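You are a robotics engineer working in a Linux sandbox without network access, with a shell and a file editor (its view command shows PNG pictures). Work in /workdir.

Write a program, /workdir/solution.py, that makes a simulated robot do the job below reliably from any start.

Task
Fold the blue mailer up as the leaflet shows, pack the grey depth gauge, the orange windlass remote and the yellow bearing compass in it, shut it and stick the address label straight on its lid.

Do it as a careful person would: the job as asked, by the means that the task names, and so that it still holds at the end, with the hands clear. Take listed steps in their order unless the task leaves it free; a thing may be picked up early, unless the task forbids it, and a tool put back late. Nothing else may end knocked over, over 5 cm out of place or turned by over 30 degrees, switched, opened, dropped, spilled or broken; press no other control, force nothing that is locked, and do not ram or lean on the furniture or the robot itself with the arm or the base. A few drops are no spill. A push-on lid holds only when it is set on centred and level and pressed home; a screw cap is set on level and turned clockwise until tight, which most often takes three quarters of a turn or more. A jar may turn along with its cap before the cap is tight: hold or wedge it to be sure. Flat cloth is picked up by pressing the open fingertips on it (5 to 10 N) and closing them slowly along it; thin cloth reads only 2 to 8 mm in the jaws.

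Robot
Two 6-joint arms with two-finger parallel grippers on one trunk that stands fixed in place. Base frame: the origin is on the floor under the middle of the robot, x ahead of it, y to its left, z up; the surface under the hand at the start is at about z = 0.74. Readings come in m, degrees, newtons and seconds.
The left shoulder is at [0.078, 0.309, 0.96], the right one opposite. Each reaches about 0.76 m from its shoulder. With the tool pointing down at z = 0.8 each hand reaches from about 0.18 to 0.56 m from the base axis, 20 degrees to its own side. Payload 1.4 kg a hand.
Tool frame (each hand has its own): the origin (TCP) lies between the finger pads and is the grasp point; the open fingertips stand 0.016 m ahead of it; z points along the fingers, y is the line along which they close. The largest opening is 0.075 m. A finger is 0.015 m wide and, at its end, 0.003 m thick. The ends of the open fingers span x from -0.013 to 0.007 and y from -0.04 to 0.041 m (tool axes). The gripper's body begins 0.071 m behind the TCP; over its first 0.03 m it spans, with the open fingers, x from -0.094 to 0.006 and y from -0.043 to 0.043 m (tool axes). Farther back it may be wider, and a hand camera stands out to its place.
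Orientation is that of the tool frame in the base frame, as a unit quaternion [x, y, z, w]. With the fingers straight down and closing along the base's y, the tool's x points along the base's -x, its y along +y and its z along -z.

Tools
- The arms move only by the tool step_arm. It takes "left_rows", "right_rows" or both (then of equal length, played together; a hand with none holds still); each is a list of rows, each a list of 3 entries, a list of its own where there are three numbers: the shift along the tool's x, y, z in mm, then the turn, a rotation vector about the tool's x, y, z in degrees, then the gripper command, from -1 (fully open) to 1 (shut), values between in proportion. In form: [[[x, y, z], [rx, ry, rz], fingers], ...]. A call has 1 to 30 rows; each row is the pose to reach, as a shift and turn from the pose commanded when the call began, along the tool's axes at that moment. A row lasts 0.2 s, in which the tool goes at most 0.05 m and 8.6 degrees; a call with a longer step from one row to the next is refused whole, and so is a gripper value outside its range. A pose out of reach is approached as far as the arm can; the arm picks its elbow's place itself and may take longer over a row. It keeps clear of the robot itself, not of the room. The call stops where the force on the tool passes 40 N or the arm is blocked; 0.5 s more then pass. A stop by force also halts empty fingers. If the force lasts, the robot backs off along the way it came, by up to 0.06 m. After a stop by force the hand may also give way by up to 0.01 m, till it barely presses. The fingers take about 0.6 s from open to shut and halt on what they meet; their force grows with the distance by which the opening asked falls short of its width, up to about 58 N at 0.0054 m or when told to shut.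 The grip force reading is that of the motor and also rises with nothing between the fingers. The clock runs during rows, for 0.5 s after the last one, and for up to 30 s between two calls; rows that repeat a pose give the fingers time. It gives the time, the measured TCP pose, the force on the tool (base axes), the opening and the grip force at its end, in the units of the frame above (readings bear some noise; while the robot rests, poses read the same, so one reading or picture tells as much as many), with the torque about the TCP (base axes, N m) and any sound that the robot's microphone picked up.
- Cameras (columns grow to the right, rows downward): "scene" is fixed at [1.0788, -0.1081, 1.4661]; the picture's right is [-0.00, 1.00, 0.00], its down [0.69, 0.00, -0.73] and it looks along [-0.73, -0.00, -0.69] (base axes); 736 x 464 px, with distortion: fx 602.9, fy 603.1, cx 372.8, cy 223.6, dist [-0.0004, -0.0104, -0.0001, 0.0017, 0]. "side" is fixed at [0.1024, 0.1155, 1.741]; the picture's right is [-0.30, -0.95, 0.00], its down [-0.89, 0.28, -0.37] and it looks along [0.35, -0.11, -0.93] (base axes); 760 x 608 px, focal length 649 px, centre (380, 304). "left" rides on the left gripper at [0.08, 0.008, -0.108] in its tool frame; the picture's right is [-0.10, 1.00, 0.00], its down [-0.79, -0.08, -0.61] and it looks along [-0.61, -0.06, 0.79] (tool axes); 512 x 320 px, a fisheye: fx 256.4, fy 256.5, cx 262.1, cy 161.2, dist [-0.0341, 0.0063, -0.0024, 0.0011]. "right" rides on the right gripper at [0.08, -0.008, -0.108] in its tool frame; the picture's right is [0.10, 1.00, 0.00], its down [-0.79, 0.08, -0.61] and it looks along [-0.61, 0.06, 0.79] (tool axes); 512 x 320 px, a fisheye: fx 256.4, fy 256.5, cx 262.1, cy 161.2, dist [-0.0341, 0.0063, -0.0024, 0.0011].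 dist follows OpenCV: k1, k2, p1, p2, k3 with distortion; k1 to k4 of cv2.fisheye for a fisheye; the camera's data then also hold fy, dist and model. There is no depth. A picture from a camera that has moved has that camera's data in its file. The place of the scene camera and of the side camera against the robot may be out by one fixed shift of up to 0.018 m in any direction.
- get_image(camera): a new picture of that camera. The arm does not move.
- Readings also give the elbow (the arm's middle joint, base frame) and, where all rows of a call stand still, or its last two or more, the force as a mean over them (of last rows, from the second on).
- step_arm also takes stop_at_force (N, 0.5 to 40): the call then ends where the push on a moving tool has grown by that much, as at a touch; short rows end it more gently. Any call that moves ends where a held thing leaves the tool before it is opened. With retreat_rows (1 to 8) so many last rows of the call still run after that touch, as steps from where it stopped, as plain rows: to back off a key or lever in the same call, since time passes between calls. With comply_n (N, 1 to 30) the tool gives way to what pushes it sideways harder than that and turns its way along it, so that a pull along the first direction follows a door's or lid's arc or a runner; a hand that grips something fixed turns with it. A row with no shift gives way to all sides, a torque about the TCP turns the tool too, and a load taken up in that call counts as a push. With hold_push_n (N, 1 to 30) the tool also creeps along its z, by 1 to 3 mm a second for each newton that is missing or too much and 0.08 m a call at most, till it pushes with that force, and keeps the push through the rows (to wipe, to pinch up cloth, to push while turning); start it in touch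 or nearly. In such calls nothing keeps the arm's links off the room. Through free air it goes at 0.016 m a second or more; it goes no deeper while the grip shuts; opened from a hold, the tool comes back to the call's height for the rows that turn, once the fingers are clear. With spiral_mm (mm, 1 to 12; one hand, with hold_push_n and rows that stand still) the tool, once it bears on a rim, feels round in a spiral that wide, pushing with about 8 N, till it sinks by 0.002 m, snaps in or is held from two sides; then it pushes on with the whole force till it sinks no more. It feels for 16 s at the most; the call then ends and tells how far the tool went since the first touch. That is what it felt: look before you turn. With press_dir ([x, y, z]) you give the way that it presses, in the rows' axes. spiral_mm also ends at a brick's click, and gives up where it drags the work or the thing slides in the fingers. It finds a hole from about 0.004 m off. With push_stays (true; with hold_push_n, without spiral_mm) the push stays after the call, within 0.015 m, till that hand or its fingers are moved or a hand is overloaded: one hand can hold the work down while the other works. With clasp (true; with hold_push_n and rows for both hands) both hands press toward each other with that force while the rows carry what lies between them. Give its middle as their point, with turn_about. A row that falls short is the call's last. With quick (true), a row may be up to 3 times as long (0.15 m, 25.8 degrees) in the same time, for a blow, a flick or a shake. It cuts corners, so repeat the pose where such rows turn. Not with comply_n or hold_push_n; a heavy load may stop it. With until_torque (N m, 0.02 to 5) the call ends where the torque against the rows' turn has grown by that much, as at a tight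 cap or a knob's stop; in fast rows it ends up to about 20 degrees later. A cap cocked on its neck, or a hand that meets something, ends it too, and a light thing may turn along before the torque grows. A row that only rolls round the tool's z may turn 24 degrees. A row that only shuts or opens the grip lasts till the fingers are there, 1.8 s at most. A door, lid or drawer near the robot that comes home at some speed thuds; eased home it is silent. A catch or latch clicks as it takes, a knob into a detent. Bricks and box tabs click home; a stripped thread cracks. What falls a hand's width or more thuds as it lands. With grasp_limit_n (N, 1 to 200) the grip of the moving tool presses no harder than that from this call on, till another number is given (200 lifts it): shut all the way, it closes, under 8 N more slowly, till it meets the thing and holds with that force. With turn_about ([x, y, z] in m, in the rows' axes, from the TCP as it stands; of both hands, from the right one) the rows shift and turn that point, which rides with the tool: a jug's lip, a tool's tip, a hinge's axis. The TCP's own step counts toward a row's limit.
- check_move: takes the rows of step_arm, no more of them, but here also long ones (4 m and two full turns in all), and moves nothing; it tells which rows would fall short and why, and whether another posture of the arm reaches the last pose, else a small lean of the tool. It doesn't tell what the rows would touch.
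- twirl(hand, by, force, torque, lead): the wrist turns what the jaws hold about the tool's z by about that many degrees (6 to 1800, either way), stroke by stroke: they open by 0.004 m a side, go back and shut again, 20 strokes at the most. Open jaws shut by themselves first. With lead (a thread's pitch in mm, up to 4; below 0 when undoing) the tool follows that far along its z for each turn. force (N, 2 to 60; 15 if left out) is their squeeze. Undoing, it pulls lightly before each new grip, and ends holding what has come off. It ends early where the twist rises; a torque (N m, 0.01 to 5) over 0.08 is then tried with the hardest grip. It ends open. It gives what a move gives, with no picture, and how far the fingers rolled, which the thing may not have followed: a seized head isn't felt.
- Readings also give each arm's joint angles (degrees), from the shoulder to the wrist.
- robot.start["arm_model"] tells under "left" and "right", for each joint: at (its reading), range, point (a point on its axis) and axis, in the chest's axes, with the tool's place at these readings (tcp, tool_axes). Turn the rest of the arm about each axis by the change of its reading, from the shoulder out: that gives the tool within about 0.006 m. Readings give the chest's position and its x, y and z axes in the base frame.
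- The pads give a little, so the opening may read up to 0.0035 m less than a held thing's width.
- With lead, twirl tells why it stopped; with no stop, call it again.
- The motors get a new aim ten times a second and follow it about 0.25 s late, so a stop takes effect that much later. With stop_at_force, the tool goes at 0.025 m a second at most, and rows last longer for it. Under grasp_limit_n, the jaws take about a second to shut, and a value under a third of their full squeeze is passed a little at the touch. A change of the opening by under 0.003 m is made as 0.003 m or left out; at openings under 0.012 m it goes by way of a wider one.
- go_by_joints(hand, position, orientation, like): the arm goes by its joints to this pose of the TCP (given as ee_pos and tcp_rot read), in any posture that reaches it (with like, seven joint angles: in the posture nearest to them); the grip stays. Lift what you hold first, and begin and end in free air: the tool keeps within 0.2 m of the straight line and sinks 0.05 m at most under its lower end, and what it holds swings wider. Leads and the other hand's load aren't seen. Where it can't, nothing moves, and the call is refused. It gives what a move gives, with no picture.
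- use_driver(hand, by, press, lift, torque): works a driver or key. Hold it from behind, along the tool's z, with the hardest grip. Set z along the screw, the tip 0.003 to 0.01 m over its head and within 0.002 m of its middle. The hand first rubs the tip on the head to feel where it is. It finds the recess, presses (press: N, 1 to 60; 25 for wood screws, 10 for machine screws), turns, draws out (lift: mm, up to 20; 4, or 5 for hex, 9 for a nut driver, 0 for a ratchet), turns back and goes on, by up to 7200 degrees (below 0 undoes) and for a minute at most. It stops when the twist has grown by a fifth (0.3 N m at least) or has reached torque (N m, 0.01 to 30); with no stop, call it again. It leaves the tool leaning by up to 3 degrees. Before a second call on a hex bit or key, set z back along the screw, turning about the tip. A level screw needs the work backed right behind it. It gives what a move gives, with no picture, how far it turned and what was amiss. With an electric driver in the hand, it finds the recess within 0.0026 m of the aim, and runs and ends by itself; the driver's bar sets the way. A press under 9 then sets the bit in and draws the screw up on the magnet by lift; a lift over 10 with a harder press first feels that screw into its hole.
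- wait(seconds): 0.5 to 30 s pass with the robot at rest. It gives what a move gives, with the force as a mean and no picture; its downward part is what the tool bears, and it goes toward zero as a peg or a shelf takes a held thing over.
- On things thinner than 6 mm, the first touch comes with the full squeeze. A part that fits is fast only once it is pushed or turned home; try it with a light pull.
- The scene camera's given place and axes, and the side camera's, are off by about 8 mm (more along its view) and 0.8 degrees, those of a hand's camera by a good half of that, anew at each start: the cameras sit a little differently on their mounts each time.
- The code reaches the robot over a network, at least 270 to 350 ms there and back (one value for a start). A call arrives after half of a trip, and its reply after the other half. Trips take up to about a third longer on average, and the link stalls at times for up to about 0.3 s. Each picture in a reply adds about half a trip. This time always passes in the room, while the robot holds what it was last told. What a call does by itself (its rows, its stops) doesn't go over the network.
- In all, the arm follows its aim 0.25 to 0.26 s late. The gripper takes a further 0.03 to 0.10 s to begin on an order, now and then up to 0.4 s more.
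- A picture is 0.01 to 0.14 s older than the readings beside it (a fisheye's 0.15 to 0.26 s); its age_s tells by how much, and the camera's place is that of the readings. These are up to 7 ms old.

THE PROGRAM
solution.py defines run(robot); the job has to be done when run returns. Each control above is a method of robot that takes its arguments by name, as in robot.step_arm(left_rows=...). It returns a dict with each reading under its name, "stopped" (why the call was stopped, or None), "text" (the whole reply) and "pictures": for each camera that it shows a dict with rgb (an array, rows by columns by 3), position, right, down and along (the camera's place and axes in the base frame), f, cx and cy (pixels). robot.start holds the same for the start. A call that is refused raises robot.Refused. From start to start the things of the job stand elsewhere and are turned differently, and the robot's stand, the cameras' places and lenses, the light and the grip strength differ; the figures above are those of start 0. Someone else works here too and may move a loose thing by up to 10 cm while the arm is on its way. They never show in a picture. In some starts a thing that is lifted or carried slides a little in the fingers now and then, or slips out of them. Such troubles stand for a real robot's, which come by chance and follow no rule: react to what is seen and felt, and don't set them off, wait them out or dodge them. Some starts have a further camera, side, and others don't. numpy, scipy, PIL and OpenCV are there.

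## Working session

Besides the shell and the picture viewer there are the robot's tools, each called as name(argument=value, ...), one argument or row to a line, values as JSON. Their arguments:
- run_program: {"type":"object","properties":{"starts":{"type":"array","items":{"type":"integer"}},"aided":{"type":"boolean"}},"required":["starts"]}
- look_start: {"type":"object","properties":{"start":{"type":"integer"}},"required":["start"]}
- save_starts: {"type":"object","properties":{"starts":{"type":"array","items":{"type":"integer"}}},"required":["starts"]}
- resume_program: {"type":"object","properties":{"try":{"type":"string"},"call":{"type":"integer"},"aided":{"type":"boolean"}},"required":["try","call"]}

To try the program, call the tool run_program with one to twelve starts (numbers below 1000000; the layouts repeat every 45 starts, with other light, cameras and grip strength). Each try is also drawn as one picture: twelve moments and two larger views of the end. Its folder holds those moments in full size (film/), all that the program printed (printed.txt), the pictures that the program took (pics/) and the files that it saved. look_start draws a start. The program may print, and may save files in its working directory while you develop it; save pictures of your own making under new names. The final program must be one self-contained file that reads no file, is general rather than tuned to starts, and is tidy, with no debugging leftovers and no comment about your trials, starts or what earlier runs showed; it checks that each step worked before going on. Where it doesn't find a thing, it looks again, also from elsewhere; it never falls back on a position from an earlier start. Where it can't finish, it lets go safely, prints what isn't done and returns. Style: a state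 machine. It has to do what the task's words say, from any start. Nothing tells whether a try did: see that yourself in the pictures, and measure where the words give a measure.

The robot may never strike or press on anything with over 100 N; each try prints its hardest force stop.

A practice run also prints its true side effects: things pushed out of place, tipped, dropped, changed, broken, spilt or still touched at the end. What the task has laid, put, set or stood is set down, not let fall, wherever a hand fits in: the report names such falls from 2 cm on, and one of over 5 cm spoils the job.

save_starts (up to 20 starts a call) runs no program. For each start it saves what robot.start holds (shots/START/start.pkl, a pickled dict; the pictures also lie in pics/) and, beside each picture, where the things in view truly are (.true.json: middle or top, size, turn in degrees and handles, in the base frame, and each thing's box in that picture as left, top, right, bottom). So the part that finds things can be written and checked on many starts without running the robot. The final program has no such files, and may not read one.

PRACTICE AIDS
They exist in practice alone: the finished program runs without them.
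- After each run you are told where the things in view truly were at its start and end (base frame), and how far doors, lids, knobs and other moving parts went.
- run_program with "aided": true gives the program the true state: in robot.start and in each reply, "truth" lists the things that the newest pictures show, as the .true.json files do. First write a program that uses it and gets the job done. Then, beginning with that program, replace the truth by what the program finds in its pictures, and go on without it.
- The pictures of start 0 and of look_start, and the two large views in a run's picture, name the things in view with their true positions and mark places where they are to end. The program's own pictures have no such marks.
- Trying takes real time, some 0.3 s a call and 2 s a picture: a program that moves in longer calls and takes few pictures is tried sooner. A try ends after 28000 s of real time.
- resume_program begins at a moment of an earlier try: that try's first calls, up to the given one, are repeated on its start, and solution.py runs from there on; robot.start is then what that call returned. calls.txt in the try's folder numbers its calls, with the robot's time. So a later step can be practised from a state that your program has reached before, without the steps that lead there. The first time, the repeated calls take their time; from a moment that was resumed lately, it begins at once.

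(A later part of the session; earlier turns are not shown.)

```bash
cd /workdir/dev; cat p20_model.py p25_view.py p30_fit.py
```

```text
# ---------------------------------------------------------------- the mailer
# Its own frame lies on the table under the middle of the floor panel: u (x) points to the
# back wall, v (y) to the left. Outlines are in mm, for the flat blank.

TABLE = 0.74
CARD = 0.003


def on_table(spot):
    """The frame at (x, y, yaw) on the table."""
    spot = np.asarray(spot, float)
    return frame(turn(Z, spot[..., 2]), vector(spot[..., 0], spot[..., 1], TABLE))


def spot_of(place):
    return vector(place[0, 3], place[1, 3], yaw_of(place))


def mirrored(half):
    return list(half) + [(u, -v) for u, v in reversed(half)]


def mailer_panels():
    """name: (parent, point on the crease, crease axis, outline)"""
    tuck = [(248.4, 87.5), (286, 87.5), (294.4, 85.8), (301.6, 81), (306.3, 74), (308, 65.5)]
    panels = {
        'floor': (None, (0, 0), Z, mirrored([(-61.5, 103.3), (61.5, 103.3)])),
        'front': ('floor', (-61.5, 0), Y, mirrored([(-128.3, 100), (-61.5, 100)])),
        'back': ('floor', (61.5, 0), -Y, mirrored([(61.5, 100), (128.5, 100)])),
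        'lid': ('back', (128.5, 0), -Y, mirrored([(128.5, 92), (248.4, 92)])),
        'tuck': ('lid', (248.4, 0), -Y, mirrored(tuck)),
    }
    ear = [(65, 100), (65, 155), (67.5, 157.5), (111, 157.5), (124, 133), (126.3, 100)]
    wing = [(130, 92), (133.5, 105), (144, 121), (161, 136.5), (182, 150.5), (221, 150.5), (241, 92)]
    for name, s in SIDE.items():
        for part, parent, crease, outline in (
                ('front ear', 'front', 100, [(-u, v) for u, v in ear]),
                ('back ear', 'back', 100, ear),
                ('outer', 'floor', 103.3, [(-63, 103.3), (-63, 170.3), (63, 170.3), (63, 103.3)]),
                ('top', name + ' outer', 170.3, [(-59, 170.3), (-59, 177.1), (59, 177.1), (59, 170.3)]),
                ('inner', name + ' top', 177.1, [(-58.5, 177.1), (-56.5, 242.5), (56.5, 242.5), (58.5, 177.1)]),
                ('wing', 'lid', 92, wing)):
            panels[name + ' ' + part] = (parent, (0, s * crease), s * X, [(u, s * v) for u, v in outline])
    result = {}
    for name, (parent, point, axis, outline) in panels.items():
        outline = np.array(outline, float) / 1000
        if cv2.contourArea(outline.astype(np.float32), oriented=True) < 0:
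            outline = outline[::-1]
        result[name] = (parent, np.array([point[0] / 1000, point[1] / 1000, CARD / 2]), axis, outline)
    return result


PANELS = mailer_panels()
NAMES = list(PANELS)
CREASE_POINTS, CREASE_AXES = (np.array([panel[k] for panel in PANELS.values()]) for k in (1, 2))


class Mailer:
    """Where the mailer lies, how far each crease is folded (degrees) and with what share of its full moment it resists."""

    def __init__(self, place, folds=()):
        self.place = place
        self.folds = {name: 0.0 for name in NAMES[1:]} | dict(folds)
        self.efforts = dict.fromkeys(self.folds, 0.0)

    def folded(self, folds):
        return Mailer(self.place, self.folds | folds)

    def at(self, place):
        return Mailer(place, self.folds)

    def frames(self):
        """For each panel the frame that takes it from the flat blank to where it is."""
        frames = [self.place]
        for name, own in zip(NAMES[1:], hinge(CREASE_POINTS[1:], CREASE_AXES[1:], list(self.folds.values()))):
            frames.append(frames[NAMES.index(PANELS[name][0])] @ own)
        return np.array(frames)

    def panel(self, name):
        return self.frames()[NAMES.index(name)]


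# ---------------------------------------------------------------- pictures

COLOURS = {'wood': (0.27, -0.3), 'green': (-0.31, -0.13), 'blue': (-0.4, 0.35), 'teal': (-0.7, 0.12),
           'orange': (0.66, -0.76), 'yellow': (0.17, -1.1), 'grey': (-0.03, -0.02)}
SHADES = list(COLOURS) + ['dark', 'white', 'unseen']


class View:
    """A picture, its lens and the place of its camera."""

    def __init__(self, picture):
        self.rgb = np.asarray(picture['rgb'])
        self.size = np.array(self.rgb.shape[1::-1])
        self.focal = np.array([picture['f'], picture.get('fy') or picture['f']], float)
        self.centre = np.array([picture['cx'], picture['cy']], float)
        self.fisheye = picture.get('model') == 'fisheye'
        self.dist = np.zeros(5) if picture.get('dist') is None else np.array(picture['dist'], float)
        u, _, vt = np.linalg.svd(np.array([picture['right'], picture['down'], picture['along']], float).T)
        self.pose = frame(u @ vt, picture['position'])
        self.slack = np.zeros((6, 0))
        self.robot = np.zeros((0, 4))
        self.mask = np.zeros(self.rgb.shape[:2], np.uint8)
        self.smooth = cv2.GaussianBlur(self.rgb.astype(np.float32), (0, 0), 0.7)
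        red, green, blue = np.moveaxis(self.smooth, 2, 0)
        self.blueness = (blue - red) / (blue + red + 20)
        self.light = np.log(red + green + blue + 30)
        self.shades = None

    @property
    def eye(self):
        return self.pose[:3, 3]

    def lens(self, local):
        """Pixels of points that are given in the camera's own frame."""
        x, y, z = np.moveaxis(local, -1, 0)
        k = self.dist
        if self.fisheye:
            r = np.hypot(x, y) + 1e-12
            t = np.minimum(np.arctan2(r, z), 1.6)
            s = t * (1 + t ** 2 * (k[0] + t ** 2 * (k[1] + t ** 2 * (k[2] + t ** 2 * k[3])))) / r
            x, y = x * s, y * s
        else:
            x, y = x / np.maximum(z, 0.01), y / np.maximum(z, 0.01)
            r2 = np.minimum(x * x + y * y, 1.0)
            s = 1 + r2 * (k[0] + r2 * (k[1] + r2 * k[4]))
            x, y = (x * s + 2 * k[2] * x * y + k[3] * (r2 + 2 * x * x),
                    y * s + 2 * k[3] * x * y + k[2] * (r2 + 2 * y * y))
        return np.stack([x, y], -1) * self.focal + self.centre

    def project(self, points):
        return self.lens((np.asarray(points, float) - self.eye) @ self.pose[:3, :3])

    def shows(self, pixels, margin=3):
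        inside = ((pixels > margin) & (pixels < self.size - 1 - margin)).all(-1)
        x, y = np.moveaxis(np.clip(pixels, 0, self.size - 1).round().astype(int), -1, 0)
        return inside & (self.mask[y, x] == 0)

    def sample(self, image, pixels):
        pixels = pixels.astype(np.float32)
        return cv2.remap(image, pixels[..., 0], pixels[..., 1], cv2.INTER_LINEAR, borderMode=cv2.BORDER_REPLICATE)

    def hidden(self, points):
        """Whether the robot's arms or base stand between the camera and these points."""
        rays = points - self.eye
        length = np.linalg.norm(rays, axis=1)
        rays = rays / length[:, None]
        balls = self.robot[:, :3] - self.eye
        along = rays @ balls.T
        miss = (balls ** 2).sum(1) - along ** 2
        blocked = ((miss < self.robot[:, 3] ** 2) & (along > 0) & (along < length[:, None])).any(1)
        ends = (np.array([BASE[0] - BASE[1], BASE[0] + BASE[1]]) - self.eye)[:, None] / (rays + 1e-12)
        enter, leave = ends.min(0).max(1), ends.max(0).min(1)
        return blocked | ((enter < leave) & (enter > 0) & (enter < length))

    def classify(self):
        """For each pixel the index of its shade; COLOURS holds the logarithms of red and of blue over green."""
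        tint = np.log((self.smooth[..., ::2] + 8) / (self.smooth[..., 1:2] + 8))
        shades = np.argmin([size(tint - colour) for colour in COLOURS.values()], 0)
        grey, level = shades == SHADES.index('grey'), self.smooth.mean(2)
        shades[grey & (level < 125)], shades[grey & (level > 180)] = SHADES.index('dark'), SHADES.index('white')
        unseen, local = self.mask.copy(), (self.robot[:, :3] - self.eye) @ self.pose[:3, :3]
        for centre, radius in zip(local, self.robot[:, 3]):
            if centre[2] > radius:
                cv2.circle(unseen, self.lens(centre).round().astype(int), int(self.focal[0] * radius / size(centre)), 1, -1)
        return np.where(unseen, SHADES.index('unseen'), shades)

    def evidence(self, own, other):
        """For each pixel: 1 where it has one of the own shades, -1 where it has one of the other ones, else 0."""
        if self.shades is None:
            self.shades = self.classify()
        return np.array([(shade in own) - (shade in other) for shade in SHADES], np.float32)[self.shades]

    def from_above(self, image, height, xs, ys):
        """The image as it lies on a level plane; 0 where the view does not show the plane."""
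        grid = vector(xs[:, None], ys, height)
        pixels = self.project(grid)
        return self.sample(image, pixels) * (self.shows(pixels) & ((grid - self.eye) @ self.pose[:3, 2] > 0.02))


# ---------------------------------------------------------------- the mailer in pictures

def outline_samples(step=0.004):
    """Points on the panels' outlines: panel, place, outward normal, and whether the edge is a cut one."""
    polygons = [p[3].astype(np.float32) for p in PANELS.values()]
    rows = []
    for index, polygon in enumerate(polygons):
        for a, b in zip(polygon, np.roll(polygon, -1, 0)):
            length = float(np.linalg.norm(b - a))
            normal = np.array([b[1] - a[1], a[0] - b[0]]) / length
            count = max(1, int(length / step))
            for t in (np.arange(count) + 0.5) / count:
                u, v = a + t * (b - a)
                notch, tab = abs(v) < 0.012 and u < -0.12, abs(v) > 0.24 and 0.02 < abs(u) < 0.045
                beside = tuple(float(c) for c in (u, v) + normal * 0.0005)
                cut = all(cv2.pointPolygonTest(p, beside, False) < 0 for p in polygons)
                far = tuple(float(c) for c in (u, v) + normal * 0.005)
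                slit = cut and any(cv2.pointPolygonTest(p, far, False) >= 0 for p in polygons)
                if not notch and not tab:
                    rows.append((index, u, v, *normal, cut, slit))
    rows = np.array(rows)
    return rows[:, 0].astype(int), rows[:, 1:3], rows[:, 3:5], rows[:, 5] > 0, rows[:, 6] > 0


def carried_by():
    """[i, j]: whether panel i moves when the crease of panel j is folded."""
    table = np.zeros((len(NAMES), len(NAMES)), bool)
    for i, name in enumerate(NAMES):
        while name is not None:
            table[i, NAMES.index(name)] = True
            name = PANELS[name][0]
    return table


def outline_bounds():
    """For each panel the half planes (nx, ny, offset) that bound it."""
    bounds = np.zeros((len(NAMES), max(len(p[3]) for p in PANELS.values()), 3))
    for index, (_, _, _, outline) in enumerate(PANELS.values()):
        hull = cv2.convexHull(outline.astype(np.float32))[:, 0].astype(float)
        for k, (a, b) in enumerate(zip(hull, np.roll(hull, -1, 0))):
            normal = unit((b[1] - a[1], a[0] - b[0]))
            bounds[index, k] = *normal, normal @ a
    return bounds


SAMPLE_PANEL, SAMPLE_PLACE, SAMPLE_NORMAL, SAMPLE_CUT, SAMPLE_SLIT = outline_samples()
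CARRIED, BOUNDS = carried_by(), outline_bounds()


def first_hits(frames, eye, points):
    """Where the rays through these points first meet a panel: the share of the way (inf for none), the panel."""
    rotation, origin = frames[:, :3, :3], frames[:, :3, 3]
    start = np.einsum('pi,pij->pj', eye - origin, rotation)
    rays = (points - eye) @ rotation
    with np.errstate(divide='ignore', invalid='ignore'):
        share = (CARD / 2 - start[:, None, 2]) / rays[..., 2]
        place = start[:, None, :2] + share[..., None] * rays[..., :2]
        inside = (place @ BOUNDS[..., :2].transpose(0, 2, 1) <= BOUNDS[:, None, :, 2] + 1e-9).all(2)
    share = np.where(inside & (share > 0), share, np.inf)
    return share.min(0), share.argmin(0)


def visible_edges(view, frames):
    """Edge samples that the view should show: index, place, outward direction, and whether card lies behind."""
    m = frames[SAMPLE_PANEL]
    middle = np.einsum('nij,nj->ni', m[:, :3, :2], SAMPLE_PLACE) + m[:, :3, 2] * CARD / 2 + m[:, :3, 3]
    normal = np.einsum('nij,nj->ni', m[:, :3, :2], SAMPLE_NORMAL)
    face = m[:, :3, 2]
    distance = np.linalg.norm(middle - view.eye, axis=1)
    out = np.cross(np.cross(face, normal), middle - view.eye)
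    out *= (np.sign((out * normal).sum(1) + 1e-12) / np.linalg.norm(out, axis=1))[:, None]
    facing = (face * (view.eye - middle)).sum(1) / distance
    corner = middle + scaled(face, np.sign(np.where(SAMPLE_CUT, facing, (face * out).sum(1))) * CARD / 2)
    pixel = (distance / view.focal[0])[:, None]
    beyond, other = first_hits(frames, view.eye, corner + out * 3.5 * pixel)
    before = first_hits(frames, view.eye, middle - normal * 0.001)[0]
    clear = 1 - 0.004 / distance
    backed = np.isfinite(beyond)
    beside = np.where(SAMPLE_SLIT[:, None], normal * 0.005, out * 0.0007)
    slit = ~backed & np.isfinite(first_hits(frames, view.eye, middle + beside)[0])
    askew = abs((frames[other, :3, 2] * face).sum(1)) < 0.85
    keep = (~slit & (distance > 0.06) & (abs(facing) * 0.05 > 7 * pixel[:, 0]) & (before > clear) & (beyond > clear) & view.shows(view.project(corner), 5)
            & (~backed | (SAMPLE_CUT & askew & (beyond > 1 + 0.006 / distance))))
    index = np.flatnonzero(keep)
    index = index[~view.hidden(corner[index])]
    return index, corner[index], out[index], backed[index]


def find_edges(view, pixels, normals, reach, backed):
    """For each line across an edge: how far out the picture shows the edge (nan where it does not)."""
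    spacing = np.maximum(reach / 16, 0.4)[:, None]
    steps = np.arange(-24, 25) * spacing
    lines = pixels[:, None] + steps[..., None] * normals[:, None]
    blue, light = view.sample(view.blueness, lines), view.sample(view.light, lines)
    steps, inner, outer = steps[:, 7:-7], blue[:, :-14], blue[:, 14:]
    fall = (blue[:, 5:-9] - blue[:, 9:-5]) * ((inner > 0.12) & (outer < 0.6 * inner - 0.08))
    shade = abs(light[:, 5:-9] - light[:, 9:-5]) * ((inner > 0.12) & (outer > 0.12))
    strength = np.where(backed[:, None], shade, fall) * (abs(steps) <= reach[:, None] + spacing)
    strength *= view.shows(lines[:, 7:-7])
    best = np.clip((strength * (1 - 0.4 * (steps / reach[:, None]) ** 2)).argmax(1), 1, steps.shape[1] - 2)
    rows = np.arange(len(best))
    a, b, c = strength[rows, best - 1], strength[rows, best], strength[rows, best + 1]
    offset = steps[rows, best] + spacing[:, 0] * np.clip(0.5 * (a - c) / (a - 2 * b + c - 1e-9), -1, 1)
    return np.where((b > 0.06) & (b >= a) & (b >= c), offset, np.nan)


class Fit:
    """Moves the mailer, its folds and the cameras, each within its doubt, till the edges match the pictures."""

    def __init__(self, mailer, views, place_doubt, fold_doubt, rounds=9):
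        self.start, self.views, self.place_doubt = mailer, [copy.copy(view) for view in views], place_doubt
        self.fold_doubt = np.array([fold_doubt.get(name, 0.0) for name in NAMES[1:]])
        self.start_poses = [view.pose for view in views]
        self.bounds = np.cumsum([0, place_doubt.shape[1], len(self.fold_doubt)] + [v.slack.shape[1] for v in views])
        self.x = np.zeros(self.bounds[-1])
        self.mailer = mailer
        for k in range(rounds):
            self.improve(3 * 0.6 ** k if k < rounds - 2 else 0)

    def part(self, k):
        return slice(self.bounds[k], self.bounds[k + 1])

    def measure(self, k, frames, width):
        """Rows of the linear problem for one view."""
        view = self.views[k]
        index, points, out, backed = visible_edges(view, frames)
        if not len(index):
            return np.zeros((0, len(self.x))), *np.zeros((4, 0))
        pixels = view.project(points)
        slope = np.stack([view.project(points + a * 1e-5) - pixels for a in (X, Y, Z)], 2) * 1e5
        along = np.einsum('nij,nj->ni', slope, np.cross(out, points - view.eye))
        normals = along[:, ::-1] * (1, -1) / np.linalg.norm(along, axis=1)[:, None]
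        normals *= np.sign(np.einsum('ni,nij,nj->n', normals, slope, out))[:, None]
        pull = np.einsum('ni,nij->nj', normals, slope)
        lever = np.c_[pull, np.cross(points, pull)]
        creases = twist(carry(frames, CREASE_POINTS), turned(frames, CREASE_AXES))
        rows = np.zeros((len(index), len(self.x)))
        rows[:, self.part(0)] = lever @ self.place_doubt
        rows[:, self.part(1)] = (lever @ creases.T * CARRIED[SAMPLE_PANEL[index]])[:, 1:] * np.radians(self.fold_doubt)
        rows[:, self.part(2 + k)] = -lever @ view.slack
        reach = np.clip(width * np.linalg.norm(rows, axis=1), 2.5, 45)
        noise = np.hypot(0.4, 0.0005 * np.linalg.norm(pull, axis=1)) * np.where(backed, 1.7, 1)
        return rows, find_edges(view, pixels, normals, reach, backed), np.maximum(noise, reach / 5), index, backed

    def improve(self, width):
        frames = self.mailer.frames()
        parts = [self.measure(k, frames, width) for k in range(len(self.views))]
        rows, offsets, noise, index, backed = (np.concatenate(column) for column in zip(*parts))
        found = np.isfinite(offsets)
        rows, offsets, noise = rows[found], offsets[found], noise[found]
        step = np.zeros(len(self.x))
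        for scale in (3, 2, 1.5, 1.2, 1):
            weight = 0.25 / noise ** 2 / (1 + ((offsets - rows @ step) / (scale * noise)) ** 2)
            self.information = (rows.T * weight) @ rows
            step = np.linalg.solve(self.information + np.eye(len(step)), (rows.T * weight) @ offsets - self.x)
        self.x += step
        self.spread = np.sqrt(np.diag(np.linalg.inv(self.information + np.eye(len(step)))))
        matched = np.zeros(len(found), bool)
        matched[found] = abs(offsets - rows @ step) < 2 * noise
        self.panel, self.matched, self.backed = SAMPLE_PANEL[index.astype(int)], matched, backed > 0
        folds = np.array(list(self.start.folds.values())) + self.x[self.part(1)] * self.fold_doubt
        self.mailer = Mailer(twisted(self.start.place, self.place_doubt @ self.x[self.part(0)]), zip(NAMES[1:], folds))
        for k, view in enumerate(self.views):
            view.pose = twisted(self.start_poses[k], view.slack @ self.x[self.part(2 + k)])

    @property
    def quality(self):
        """The share of the expected outline that the pictures show where it should be."""
        return self.matched[~self.backed].sum() / max(30, (~self.backed).sum())

    @property
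    def score(self):
        return (np.where(self.matched, 1, -1) * np.where(self.backed, 0.5, 1)).sum()

    def shows(self, name):
        """Whether the pictures pin down the angle of a crease."""
        k = NAMES.index(name)
        own = self.matched[CARRIED[self.panel, k]]
        return own.sum() >= max(12, 0.55 * len(own)) and self.spread[self.part(1)][k - 1] * self.fold_doubt[k - 1] < 1.4


def insight(view, frames, name):
    """How much a view would tell of the angle of a crease."""
    k = NAMES.index(name)
    index, points, out, backed = visible_edges(view, frames)
    own = CARRIED[SAMPLE_PANEL[index], k]
    motion = cross(turned(frames[k], CREASE_AXES[k]), points - carry(frames[k], CREASE_POINTS[k]))
    rates = np.minimum(abs((motion * out).sum(1)) / size(points - view.eye), 0.15)
    return (rates ** 2 * np.where(backed, 0.25, 1))[own].sum() * min(1.0, (~own & ~backed).sum() / 100)


def panel_loops():
    """The panels' outlines with their long sides cut up, for lenses that bend them: panel and place of each point."""
    rows = [(index, *(a + t * (b - a)), CARD / 2) for index, (_, _, _, outline) in enumerate(PANELS.values())
            for a, b in zip(outline, np.roll(outline, -1, 0)) for t in np.arange(0, 1, 1 / math.ceil(size(b - a) / 0.05))]
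    rows = np.array(rows)
    return rows[:, 0].astype(int), rows[:, 1:]


LOOP_PANEL, LOOP_PLACE = panel_loops()


def coverage(views, mailers):
    """For each of the mailers: by how much its silhouettes in the views cover more blue than other colours."""
    points = np.array([carry(mailer.frames()[LOOP_PANEL], LOOP_PLACE) for mailer in mailers])
    scores, cuts = np.zeros(len(mailers)), np.flatnonzero(np.diff(LOOP_PANEL)) + 1
    for view in views:
        evidence = cv2.resize(view.evidence(['blue'], ['wood', 'green', 'grey', 'dark', 'white']), None, fx=1 / 3, fy=1 / 3,
                              interpolation=cv2.INTER_AREA)
        area = (3 * max(size(points.mean((0, 1)) - view.eye), 0.2) / view.focal[0]) ** 2
        for k, pixels in enumerate(np.clip((view.project(points) - 1) / 3, -3000, 3000)):
            mask = np.zeros(evidence.shape, np.uint8)
            for loop in np.split((8 * pixels).astype(np.int32), cuts):
                cv2.fillPoly(mask, [loop], 1, shift=3)
            scores[k] += area * evidence[mask > 0].sum()
    return scores


def seek(views, mailer, metres, degrees, ranges, random):
    """The mailer, moved so far at the most and with folds within their ranges, that best covers the blue."""
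    def guess(x, y, yaw, *folds):
        return Mailer(mailer.place @ frame(turn(Z, yaw), (x, y, 0)), mailer.folds | dict(zip(ranges, folds)))

    bounds = [(-metres, metres)] * 2 + [(-degrees, degrees)] + list(ranges.values())
    best = optimise(lambda tries: coverage(views, [guess(*row) for row in tries]), *zip(*bounds), random, 90, 9)[0]
    return guess(*best)
```

```bash
cd /workdir/dev; cat p40_arm.py p42_room.py p44_things.py
```

```text
# ---------------------------------------------------------------- moving the arms

STIFFNESS = np.radians([80, 80, 80, 10, 10, 10.0])
FRICTION = np.array([0.16, 0.38, 0.25, 0.24, 0.26, 0.22])
SLACK = np.array([0.15, 0.15, 0.2, 0.25, 0.2, 0.25])
SAG = np.array([0, 0.05, 0.08, 0.45, 0.28, 0])
LINK_MASSES = np.array([0, 1.2, 0.98, 0.47, 0.36, 0.6])
LINK_CENTRES = np.array([(0, 0, 0), (0, 0, 0.13), (0.12, 0, 0.05), (0.06, 0, 0.05), (0.03, 0, 0), (0.08, 0, 0)])


class Setback(Exception):
    """A step did not go as it should."""


def gravity_torque(frames):
    borne = np.triu(np.ones((6, 6))) * LINK_MASSES
    centres = borne @ carry(frames[..., :6, :, :], LINK_CENTRES)
    twists = joint_twists(frames)
    return -9.81 * (twists[..., 2] * borne.sum(1) + (twists[..., 3:] * cross(centres, Z)).sum(-1))


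class Step:
    """A true pose of the tool with its opening, and the force that the point `at` is to exert there.

    `card` is the mailer as it will then be, `touch` names the panels that the fingers may touch, and `told` is the
    opening asked for where it differs from the one expected. A step that is `loose` does not move with the mailer.
    """

    loose = False

    def __init__(self, pose, opening, force=(0, 0, 0), at=None, card=None, touch=(), told=None, moment=(0, 0, 0)):
        self.pose, self.opening, self.force, self.moment = pose, opening, np.asarray(force, float), np.asarray(moment, float)
        self.at = carry(pose, (0, 0, TIP)) if at is None else at
        self.card, self.touch, self.told = card, touch, opening if told is None else told

    def boosted(self, factor):
        return Step(self.pose, self.opening, self.force * factor, self.at, self.card, self.touch, self.told, self.moment)

    def moved(self, m):
        m = np.eye(4) if self.loose else m
        return Step(m @ self.pose, self.opening, turned(m, self.force), carry(m, self.at), self.card, self.touch, self.told,
                    turned(m, self.moment))

    def yielding(self, frames):
        """How far each joint's aim has to lie beyond its place for the force."""
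        return (joint_torques(frames, self.at, self.force) + (joint_twists(frames)[..., 3:] * self.moment[..., None, :]).sum(-1)) / STIFFNESS


class Arm:
    """One arm: what it was last told, and how its readings relate to where it truly is."""

    def __init__(self, hand, reading):
        self.hand = hand
        self.nominal, self.true = Linkage(hand), Linkage(hand)
        self.read(reading)
        self.aim, self.grip = self.reading.copy(), self.opening
        self.errors = np.array([np.zeros(6), SAG])
        self.mount = np.eye(4)
        self.seen, self.trim, self.heading, self.load, self.bias = np.zeros((5, 6))
        self.goal, self.step, self.adrift = self.reading.copy(), None, False

    def read(self, reading):
        self.reading = self.nominal.solve(pose_of(self.hand, reading))[0]
        self.opening = reading[self.hand + '_opening']
        self.squeeze = reading[self.hand + '_grasp_force']
        self.force = np.array(reading[self.hand + '_ft_force'])

    def error(self, q):
        """How far the joints truly are from these readings: by a fixed amount, and by the weight on each."""
        return self.errors[0] + self.errors[1] * gravity_torque(self.nominal.frames(q)) + self.seen

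    def joints_at(self, q):
        return q + self.error(q)

    def reading_at(self, joints):
        return joints - self.error(joints - self.errors[0])

    @property
    def joints(self):
        return self.joints_at(self.reading)

    @property
    def pose(self):
        return self.true.tool(self.joints)

    @property
    def meant(self):
        """The true pose that the arm was last sent to."""
        return self.true.tool(self.joints_at(self.goal))

    def row(self, goal, load, opening):
        """The aim that brings the joints to goal against their friction and a load."""
        self.heading = np.where(abs(goal - self.goal) > 0.02, np.sign(goal - self.goal), self.heading)
        self.goal, self.load = goal, load
        return np.clip(goal + load + self.trim + FRICTION * self.heading, JOINT_LOW + 0.3, JOINT_HIGH - 0.3), opening

    def resync(self):
        self.aim, self.goal = self.reading.copy(), self.reading.copy()
        self.heading, self.load = np.zeros((2, 6))
        self.adrift = True


class Motion:
    """Plays steps on the robot and keeps both arms' state."""

    def __init__(self, robot):
        self.robot, self.reply, self.clicks = robot, robot.start, 0
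        self.arms = {hand: Arm(hand, robot.start) for hand in SIDE}

    def order(self, tool, **arguments):
        try:
            self.reply = reply = getattr(self.robot, tool)(**arguments)
        except self.robot.Refused as refusal:
            for arm in self.arms.values():
                arm.resync()
            raise Setback(f'a move was refused: {refusal}')
        self.clicks += sum(line.count('click') for line in reply['text'].splitlines() if line.startswith('heard'))
        for arm in self.arms.values():
            arm.read(reply)

    def wait(self, seconds):
        self.order('wait', seconds=seconds)

    def anchor(self, hand):
        """In free air: tells the robot outright where the arm is to be, so that both count their moves from there."""
        arm = self.arms[hand]
        arm.resync()
        pose = arm.nominal.tool(arm.aim)
        self.order('go_by_joints', hand=hand, position=pose[:3, 3].tolist(), like=self.reply[hand + '_joint angles'],
                   orientation=Rotation.from_matrix(pose[:3, :3]).as_quat().tolist())
        arm.trim, arm.adrift = np.zeros(6), False

    def rows_for(self, paths, speed, rate):
        """The rows for each hand, and for each row the number of the step that it leads to."""
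        rows, numbers, shares = {hand: [] for hand in paths}, [], np.linspace(0, 1, 5)[:, None]
        for k in range(max(len(path) for path in paths.values())):
            legs, count = {}, 1
            for hand, path in paths.items():
                arm, step = self.arms[hand], path[min(k, len(path) - 1)]
                joints = arm.true.solve(step.pose)[0]
                goal, load = arm.reading_at(joints), step.yielding(arm.true.frames(joints))
                arm.bias = arm.bias * load.any()
                load = load + arm.bias
                legs[hand] = (arm.goal, goal, arm.load, load, step.told)
                for extra, most, most_turn in ((0, speed, rate), (1, 0.035, 6.5)):
                    poses = arm.nominal.tool((arm.goal + extra * arm.load) * (1 - shares) + (goal + extra * load) * shares)
                    way, angle = 4 * np.max(apart(poses[:-1], poses[1:]), axis=1)
                    count = max(count, math.ceil(max(way / most, angle / most_turn) - 0.01))
            for hand, (a, b, load_a, load_b, opening) in legs.items():
                for t in np.arange(1, count + 1) / count:
                    rows[hand].append(self.arms[hand].row(a + t * (b - a), load_a + t * (load_b - load_a), opening))
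            numbers += [k] * count
        return rows, numbers

    def play(self, paths, speed=0.03, rate=6.5, slips=0, **options):
        """Goes through the steps of one or both hands.

        speed (m) and rate (degrees) are the most for one row; slips is how often a hold may be lost on the way.
        """
        rows, numbers = self.rows_for(paths, speed, rate)
        for k in range(0, len(numbers), 30):
            call = {}
            for hand, aims in rows.items():
                arm = self.arms[hand]
                back = inverse(arm.nominal.tool(arm.aim))
                moves = [(back @ arm.nominal.tool(q), opening) for q, opening in aims[k:k + 30]]
                call[hand + '_rows'] = [[(m[:3, 3] * 1000).tolist(), np.degrees(rotvec(m[:3, :3])).tolist(),
                                         float(np.clip(1 - 2 * opening / OPEN, -1, 1))] for m, opening in moves]
                arm.aim, arm.grip = aims[k:k + 30][-1]
            self.order('step_arm', **call, **options)
            if self.reply['stopped'] or 'out of reach' in self.reply['text']:
                holds = {hand: [arm.step] for hand, arm in self.arms.items() if hand not in paths and arm.load.any()}
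                for hand in SIDE if self.reply['stopped'] else paths:
                    self.arms[hand].resync()
                slip = re.search(r'row (\d+).*left the tool', self.reply['stopped'] or '')
                if slip and slips:
                    rest = {hand: path[min(numbers[k + int(slip[1]) - 1], len(path) - 1):] for hand, path in paths.items()}
                    return self.play(rest | holds, speed, rate, slips - 1, **options)
                raise Setback(self.reply['stopped'] or 'the arm fell short of a pose')
        for hand, path in paths.items():
            self.arms[hand].step = path[-1]

    def move(self, hand, steps, **options):
        self.play({hand: steps if isinstance(steps, list) else [steps]}, **options)

    def bear(self, hand, steps, boost=1.0, **options):
        """Goes through steps that push on something, with as much more or less force as it takes to keep up."""
        arm = self.arms[hand]
        for step in steps:
            self.move(hand, step.boosted(boost), **options)
            if size(step.force) > 0.5:
                torques = joint_torques(arm.true.frames(arm.joints), step.at, step.force)
                lack = torques @ (arm.goal - arm.reading) / (torques @ (torques / STIFFNESS))
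                boost = float(np.clip(boost + 0.5 * lack, 0.3, 2.2))
        return boost

    def follow(self, paths, within=0.0015, **options):
        """Goes through the steps one by one, and makes up for what the hands lag behind them."""
        for steps in zip(*paths.values()):
            for attempt in range(3):
                self.play({name: [step] for name, step in zip(paths, steps)}, **options)
                late = [arm for arm in map(self.arms.get, paths) if size(carry(arm.pose, (0, 0, TIP)) - carry(arm.meant, (0, 0, TIP))) > within]
                if not late:
                    break
                for arm in late:
                    arm.bias = np.clip(arm.bias + 0.7 * (arm.goal - arm.reading), -3, 3)

    def settle(self, hands, within=0.0012):
        """In free air: takes up what the joints still lack of their goal."""
        for attempt in range(3):
            paths = {}
            for hand in hands:
                arm = self.arms[hand]
                pose, (way, angle) = arm.meant, apart(arm.pose, arm.meant)
                lack = arm.goal - arm.reading
                if abs(lack).max() > 4:
                    arm.resync()
                    paths[hand] = [Step(pose, arm.grip)]
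                elif way > within or angle > 0.6:
                    arm.trim = np.clip(arm.trim + 0.8 * lack, -2, 2)
                    arm.goal = np.where(abs(lack) > 0.08, arm.reading, arm.goal)
                    paths[hand] = [Step(pose, arm.grip)]
            if not paths:
                return
            self.play(paths)


# ---------------------------------------------------------------- keeping clear
# Margins are scaled so that 0 is a touch or a limit and 1 is comfortable.

BERTH = np.r_[np.clip(0.25 * (TIP - SHUT_HAND[:, 2]), 0.004, 0.012), np.full(sum(len(b) for _, b in ARM), 0.015)]
FINGERS, FINGERTIPS = np.flatnonzero(JAW), np.flatnonzero(SHUT_HAND[:, 2] > 0.005)
FAR = 0.03


def nearby(columns, corners):
    """The indices of the balls, given as rows of x, y, z and radius, that may be near the hull of the corners."""
    low, high = corners.min(0) - FAR, corners.max(0) + FAR
    near = np.flatnonzero(columns[2] - columns[3] < high[2])
    for k in (1, 0):
        near = near[abs(columns[k, near] - (low[k] + high[k]) / 2) - columns[3, near] < (high[k] - low[k]) / 2]
    return near


def card_gaps(balls, frames, spared=()):
    """For each ball the gap to the nearest panel; the panels that are spared do not count for the fingers."""
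    columns, corners = balls.reshape(-1, 4).T.copy(), carry(frames[LOOP_PANEL], LOOP_PLACE)
    gaps, index = np.full(columns.shape[1], FAR), nearby(columns, corners)
    columns, finger = columns.take(index, 1), index % balls.shape[-2] < len(FINGERS)
    for k, (name, m, bounds) in enumerate(zip(NAMES, frames, BOUNDS)):
        near = nearby(columns, corners[LOOP_PANEL == k])
        near = near[~finger[near]] if name in spared else near
        local = m[:3, :3].T @ (columns[:3].take(near, 1) - m[:3, 3:])
        beside, above = (bounds[:, :2] @ local[:2] - bounds[:, 2:]).max(0), abs(local[2] - CARD / 2) - CARD / 2
        gap = np.hypot(np.maximum(beside, 0), np.maximum(above, 0)) - columns[3, near]
        gaps[index[near]] = np.minimum(gaps[index[near]], gap)
    return gaps.reshape(balls.shape[:-1])


class Posture:
    """An arm at some true joint angles: where it is, and where the robot's own guard takes it to be."""

    def __init__(self, arm, joints, opening, load=0, held=None):
        aim = arm.reading_at(joints) + load
        frames = arm.true.frames(joints)
        self.margin = (joint_margin(aim) - 1.5) / 10
        self.balls, self.told = arm_balls(frames, opening), arm_balls(arm.nominal.frames(aim), opening)
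        self.held = None if held is None else moved_balls(frames[..., 6, :, :], held)

    def margin_to(self, other):
        gap = np.minimum(ball_gap(self.balls, other.balls) - 0.002, ball_gap(self.told, other.told) - 0.007)
        if self.held is not None:
            gap = np.minimum(gap, ball_gap(self.held, other.balls))
        return gap / 0.015


class Room:
    """What the arms must keep clear of: the table, the robot itself, and boxes around the things on the table."""

    def __init__(self):
        self.boxes = {}

    def add(self, name, place, half):
        corners = np.array([(x, y, z) for x in (-1, 1) for y in (-1, 1) for z in (-1, 1)]) * half
        self.boxes[name] = (inverse(place), np.array(half), carry(place, corners))

    def remove(self, *names):
        for name in names:
            self.boxes.pop(name, None)

    def gaps(self, balls):
        """For each ball the gap to the nearest box."""
        flat = balls.reshape(-1, 4)
        columns, gaps = flat.T.copy(), np.minimum(box_gaps(flat, *BASE), FAR)
        for back, half, corners in self.boxes.values():
            near = nearby(columns, corners)
            gaps[near] = np.minimum(gaps[near], box_gaps(moved_balls(back, flat[near]), (0, 0, 0), half))
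        return gaps.reshape(balls.shape[:-1])

    def margins(self, posture, card, other, touch=(), moved=np.eye(4)):
        """[..., 6]: margins to the joints' ends, the robot, the other arm, the things, the table and the (moved) card."""
        balls, told = posture.balls, posture.told[..., :HAND, :]
        own = np.minimum(box_gaps(told, *BASE).min(-1), ball_gap(told, posture.told[..., HAND:HAND + 6, :])) - 0.007
        things, table = self.gaps(balls) - 0.002, balls[..., 2] - balls[..., 3] - TABLE
        panels = card_gaps(moved_balls(inverse(moved), balls), card, touch)
        if touch:
            table[..., FINGERTIPS] = panels[..., FINGERTIPS] = 1
        things, table, panels = ((gaps / BERTH).min(-1) for gaps in (things, table, panels))
        if posture.held is not None:
            held = posture.held
            things = np.minimum(things, self.gaps(held).min(-1) / 0.012)
            table = np.minimum(table, (held[..., 2] - held[..., 3] - TABLE).min(-1) / 0.012)
            panels = np.minimum(panels, card_gaps(held, card).min(-1) / 0.012)
        return vector(posture.margin, own / 0.012, 2 if other is None else posture.margin_to(other), things, table, panels)

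    def route(self, arm, end, opening, card, other, held=None):
        """True joint angles to go through from where the arm is to end, or None."""
        def margin(joints):
            return self.margins(Posture(arm, joints, opening, held=held), card, other)[..., 1:].min(-1)

        ends = np.array([arm.joints_at(arm.goal), end])
        end_poses, end_margins = arm.true.tool(ends), margin(ends) - 0.15

        def clear(a, b):
            joints = np.linspace(a, b, int(abs(b - a).sum() / 2.5) + 3)
            way, angle = apart(arm.true.tool(joints)[:, None], end_poses)
            return (margin(joints) > np.minimum((end_margins + 12 * way + 0.01 * angle).min(1), 1.3)).all()

        if clear(*ends):
            return [end]
        random = np.random.default_rng(0)
        trees = [[[ends[0]]], [[end]]]
        for attempt in range(400):
            own, facing = trees[attempt % 2], trees[1 - attempt % 2]
            branch = own[int(random.random() ** 2 * len(own))]
            pose = arm.true.tool(branch[-1])
            way = unit(random.normal(size=3) * min(1.0, attempt / 20) + Z - pose[:3, 2]) * random.uniform(0.03, 0.2)
            joints, stretch = arm.true.solve(shift(*way) @ pose)
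            if len(branch) > 1:
                joints[3:] += random.random() ** 2 * (facing[0][0] - joints)[3:]
            joints = np.clip(joints, JOINT_LOW + 10, JOINT_HIGH - 10)
            if stretch < 3 or not clear(branch[-1], joints):
                continue
            own.append(branch + [joints])
            for far in sorted(facing, key=lambda b: abs(b[-1] - joints).sum())[:3]:
                if clear(joints, far[-1]):
                    path = own[-1] + far[::-1]
                    return (path[::-1] if attempt % 2 else path)[1:]
        return None


def optimise(rate, low, high, random, count=240, rounds=5):
    """The best of many tries within the bounds; rate gives the score of each row of a stack of them."""
    low, high = np.array(low, float), np.array(high, float)
    tries = random.uniform(low, high, (2 * count, len(low)))
    scores = rate(tries)
    for k in range(rounds):
        best = np.argsort(-scores)[:max(4, 30 >> k)]
        noise = random.normal(size=(count, len(low))) * (high - low) * 0.16 * 0.65 ** k
        new = np.clip(tries[random.choice(best, count)] + noise * (random.random(noise.shape) < 0.7), low, high)
        tries, scores = np.vstack([tries[best], new]), np.r_[scores[best], rate(new)]
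    return tries[scores.argmax()], scores.max()


# ---------------------------------------------------------------- the things on the table

GROUND, GREYS = ('wood', 'green', 'blue'), ('grey', 'dark', 'white')
BOARD_TOP, FEEDER_TOP = TABLE + 0.009, TABLE + 0.075


def rounded(length, width, radius, middle=0.0):
    """The outline of a rectangle with round corners, its length along x."""
    return np.array([(middle + sx * (length / 2 - radius) + radius * math.cos(a), sy * (width / 2 - radius) + radius * math.sin(a))
                     for k, (sx, sy) in enumerate(((1, 1), (-1, 1), (-1, -1), (1, -1)))
                     for a in np.radians(90 * k + np.linspace(5, 85, 5))])


class Shape:
    """How a thing looks: outlines that have its own shades, within others (or a rim) that have the other shades."""

    def __init__(self, outlines, height, own, other=GROUND, around=None, turns=180):
        self.outlines, self.height, self.own, self.other, self.around, self.turns = outlines, height, own, other, around, turns
        self.half = abs(np.vstack(outlines)).max(0)

    def patterns(self, yaw, cell):
        half = int((size(np.vstack(self.around or self.outlines)).max() + 0.026) / cell)
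        inner, outer = np.zeros((2, 2 * half + 1, 2 * half + 1), np.uint8)
        for image, outlines in ((inner, self.outlines), (outer, self.around or ())):
            for outline in outlines:
                corners = (outline @ turn(Z, yaw)[:2, :2].T / cell + half)[:, ::-1]
                cv2.fillPoly(image, [(8 * corners).round().astype(np.int32)], 1, shift=3)
        if not self.around:
            outer = cv2.dilate(inner, np.ones((9, 9), np.uint8))
        outer &= 1 - inner
        return np.float32(inner / inner.sum()), np.float32(-(outer / outer.sum()))

    def rim(self, count=48):
        """Evenly spaced points of the first outline, and its normals there."""
        loop = np.vstack([self.outlines[0], self.outlines[0][:1]])
        way = np.r_[0, np.cumsum(size(np.diff(loop, axis=0)))]
        points, ahead = (vector(*(np.interp(np.arange(count) * way[-1] / count + on, way, c) for c in loop.T), 0)
                         for on in (0, 1e-4))
        return points, unit(cross(ahead - points, Z))


FEEDER = (0.039, 0.118, 0.12)
BLANK = Shape([panel[3] for panel in PANELS.values()], 0, ['blue'], ['wood', 'green', 'teal', 'orange', 'yellow'], turns=360)
BOARD = Shape([rounded(0.28, 0.16, 0.002)], 0, ['green'], ['wood', 'blue'])
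LABEL = Shape([rounded(0.09, 0.07, 0.001)], 0, ['white'], ['dark'], [rounded(*FEEDER[1:], 0.002, FEEDER[0])], 360)
LEAFLET = Shape([rounded(0.03, 0.42, 0.001, 0.015)], 0, GREYS, around=[rounded(0.055, 0.48, 0.001, 0.0025)], turns=360)
LEAFLET_BOX = frame(turn(Y, 28)) @ shift(0.1, 0, 0.14)
ITEMS = {'grey depth gauge': Shape([rounded(0.075, 0.052, 0.006)], 0.018, GREYS),
         'orange windlass remote': Shape([rounded(0.1, 0.042, 0.006)], 0.018, ['orange']),
         'yellow bearing compass': Shape([rounded(0.056, 0.056, 0.028)], 0.019, ['yellow'], turns=1)}


def search(views, shape, level, cell=0.004, step=10, region=(-0.15, 1.0, -0.85, 0.8), yaws=None):
    """The place where the views best show a shape that stands at a level, and how well."""
    xs, ys = np.arange(*region[:2], cell), np.arange(*region[2:], cell)
    maps = np.array([view.from_above(view.evidence(shape.own, shape.other), level + shape.height / 2, xs, ys)
                     for view in views])
    evidence, best = (maps.sum(0) / np.maximum(abs(maps).sum(0), 1)).astype(np.float32), (-np.inf,)
    for yaw in range(*(yaws or (0, shape.turns)), step):
        inner, outer = (np.maximum(cv2.matchTemplate(np.pad(evidence, len(pattern) // 2), pattern, cv2.TM_CCORR), 0)
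                        for pattern in shape.patterns(yaw, cell))
        _, score, _, (j, i) = cv2.minMaxLoc(inner * outer)
        best = max(best, (math.sqrt(score), yaw, xs[i], ys[j]))
    return frame(turn(Z, best[1]), (best[2], best[3], level)), best[0]


def outline_match(views, shape, places, other=None, card=None):
    """How well the views show the shape's silhouette at each of the places, up to 1; card is what may hide it."""
    points, normals = shape.rim()
    places, middle = places[:, None], np.median(places, 0)
    total, count = 0, 0
    for view in views:
        eye = carry(inverse(frame(middle[:3, :3], middle[:3, 3])), view.eye)
        edge = points + scaled(Z, shape.height * (((eye - points) * normals).sum(1) < 0))
        seen = view.shows(view.project(carry(middle, edge))) & ~view.hidden(carry(middle, edge))
        if card is not None:
            seen &= first_hits(card, view.eye, carry(middle, edge + 0.004 * normals + 0.004 * Z))[0] > 0.995
        if seen.any():
            image = view.evidence(shape.own, other or shape.other)
            for out in (0.001, 0.0025, 0.004):
                inner, outer = (view.sample(image, view.project(carry(places, (edge + way * normals)[seen])))
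                                for way in (-out, out))
                total, count = total + (inner - outer).sum(1), count + 2 * seen.sum()
    return total / max(count, 100) + np.zeros(len(places))


def refine(views, shape, place, doubt, random, **options):
    """The best place within doubt (m along x, m along y, degrees) of the given one, and its match."""
    def places(tries):
        return place @ frame(turn(Z, tries[..., 2] * (shape.turns > 1)), tries * (1, 1, 0))

    best, match = optimise(lambda tries: outline_match(views, shape, places(tries), **options),
                           -np.array(doubt), doubt, random, 150, 7)
    return places(best), match
```

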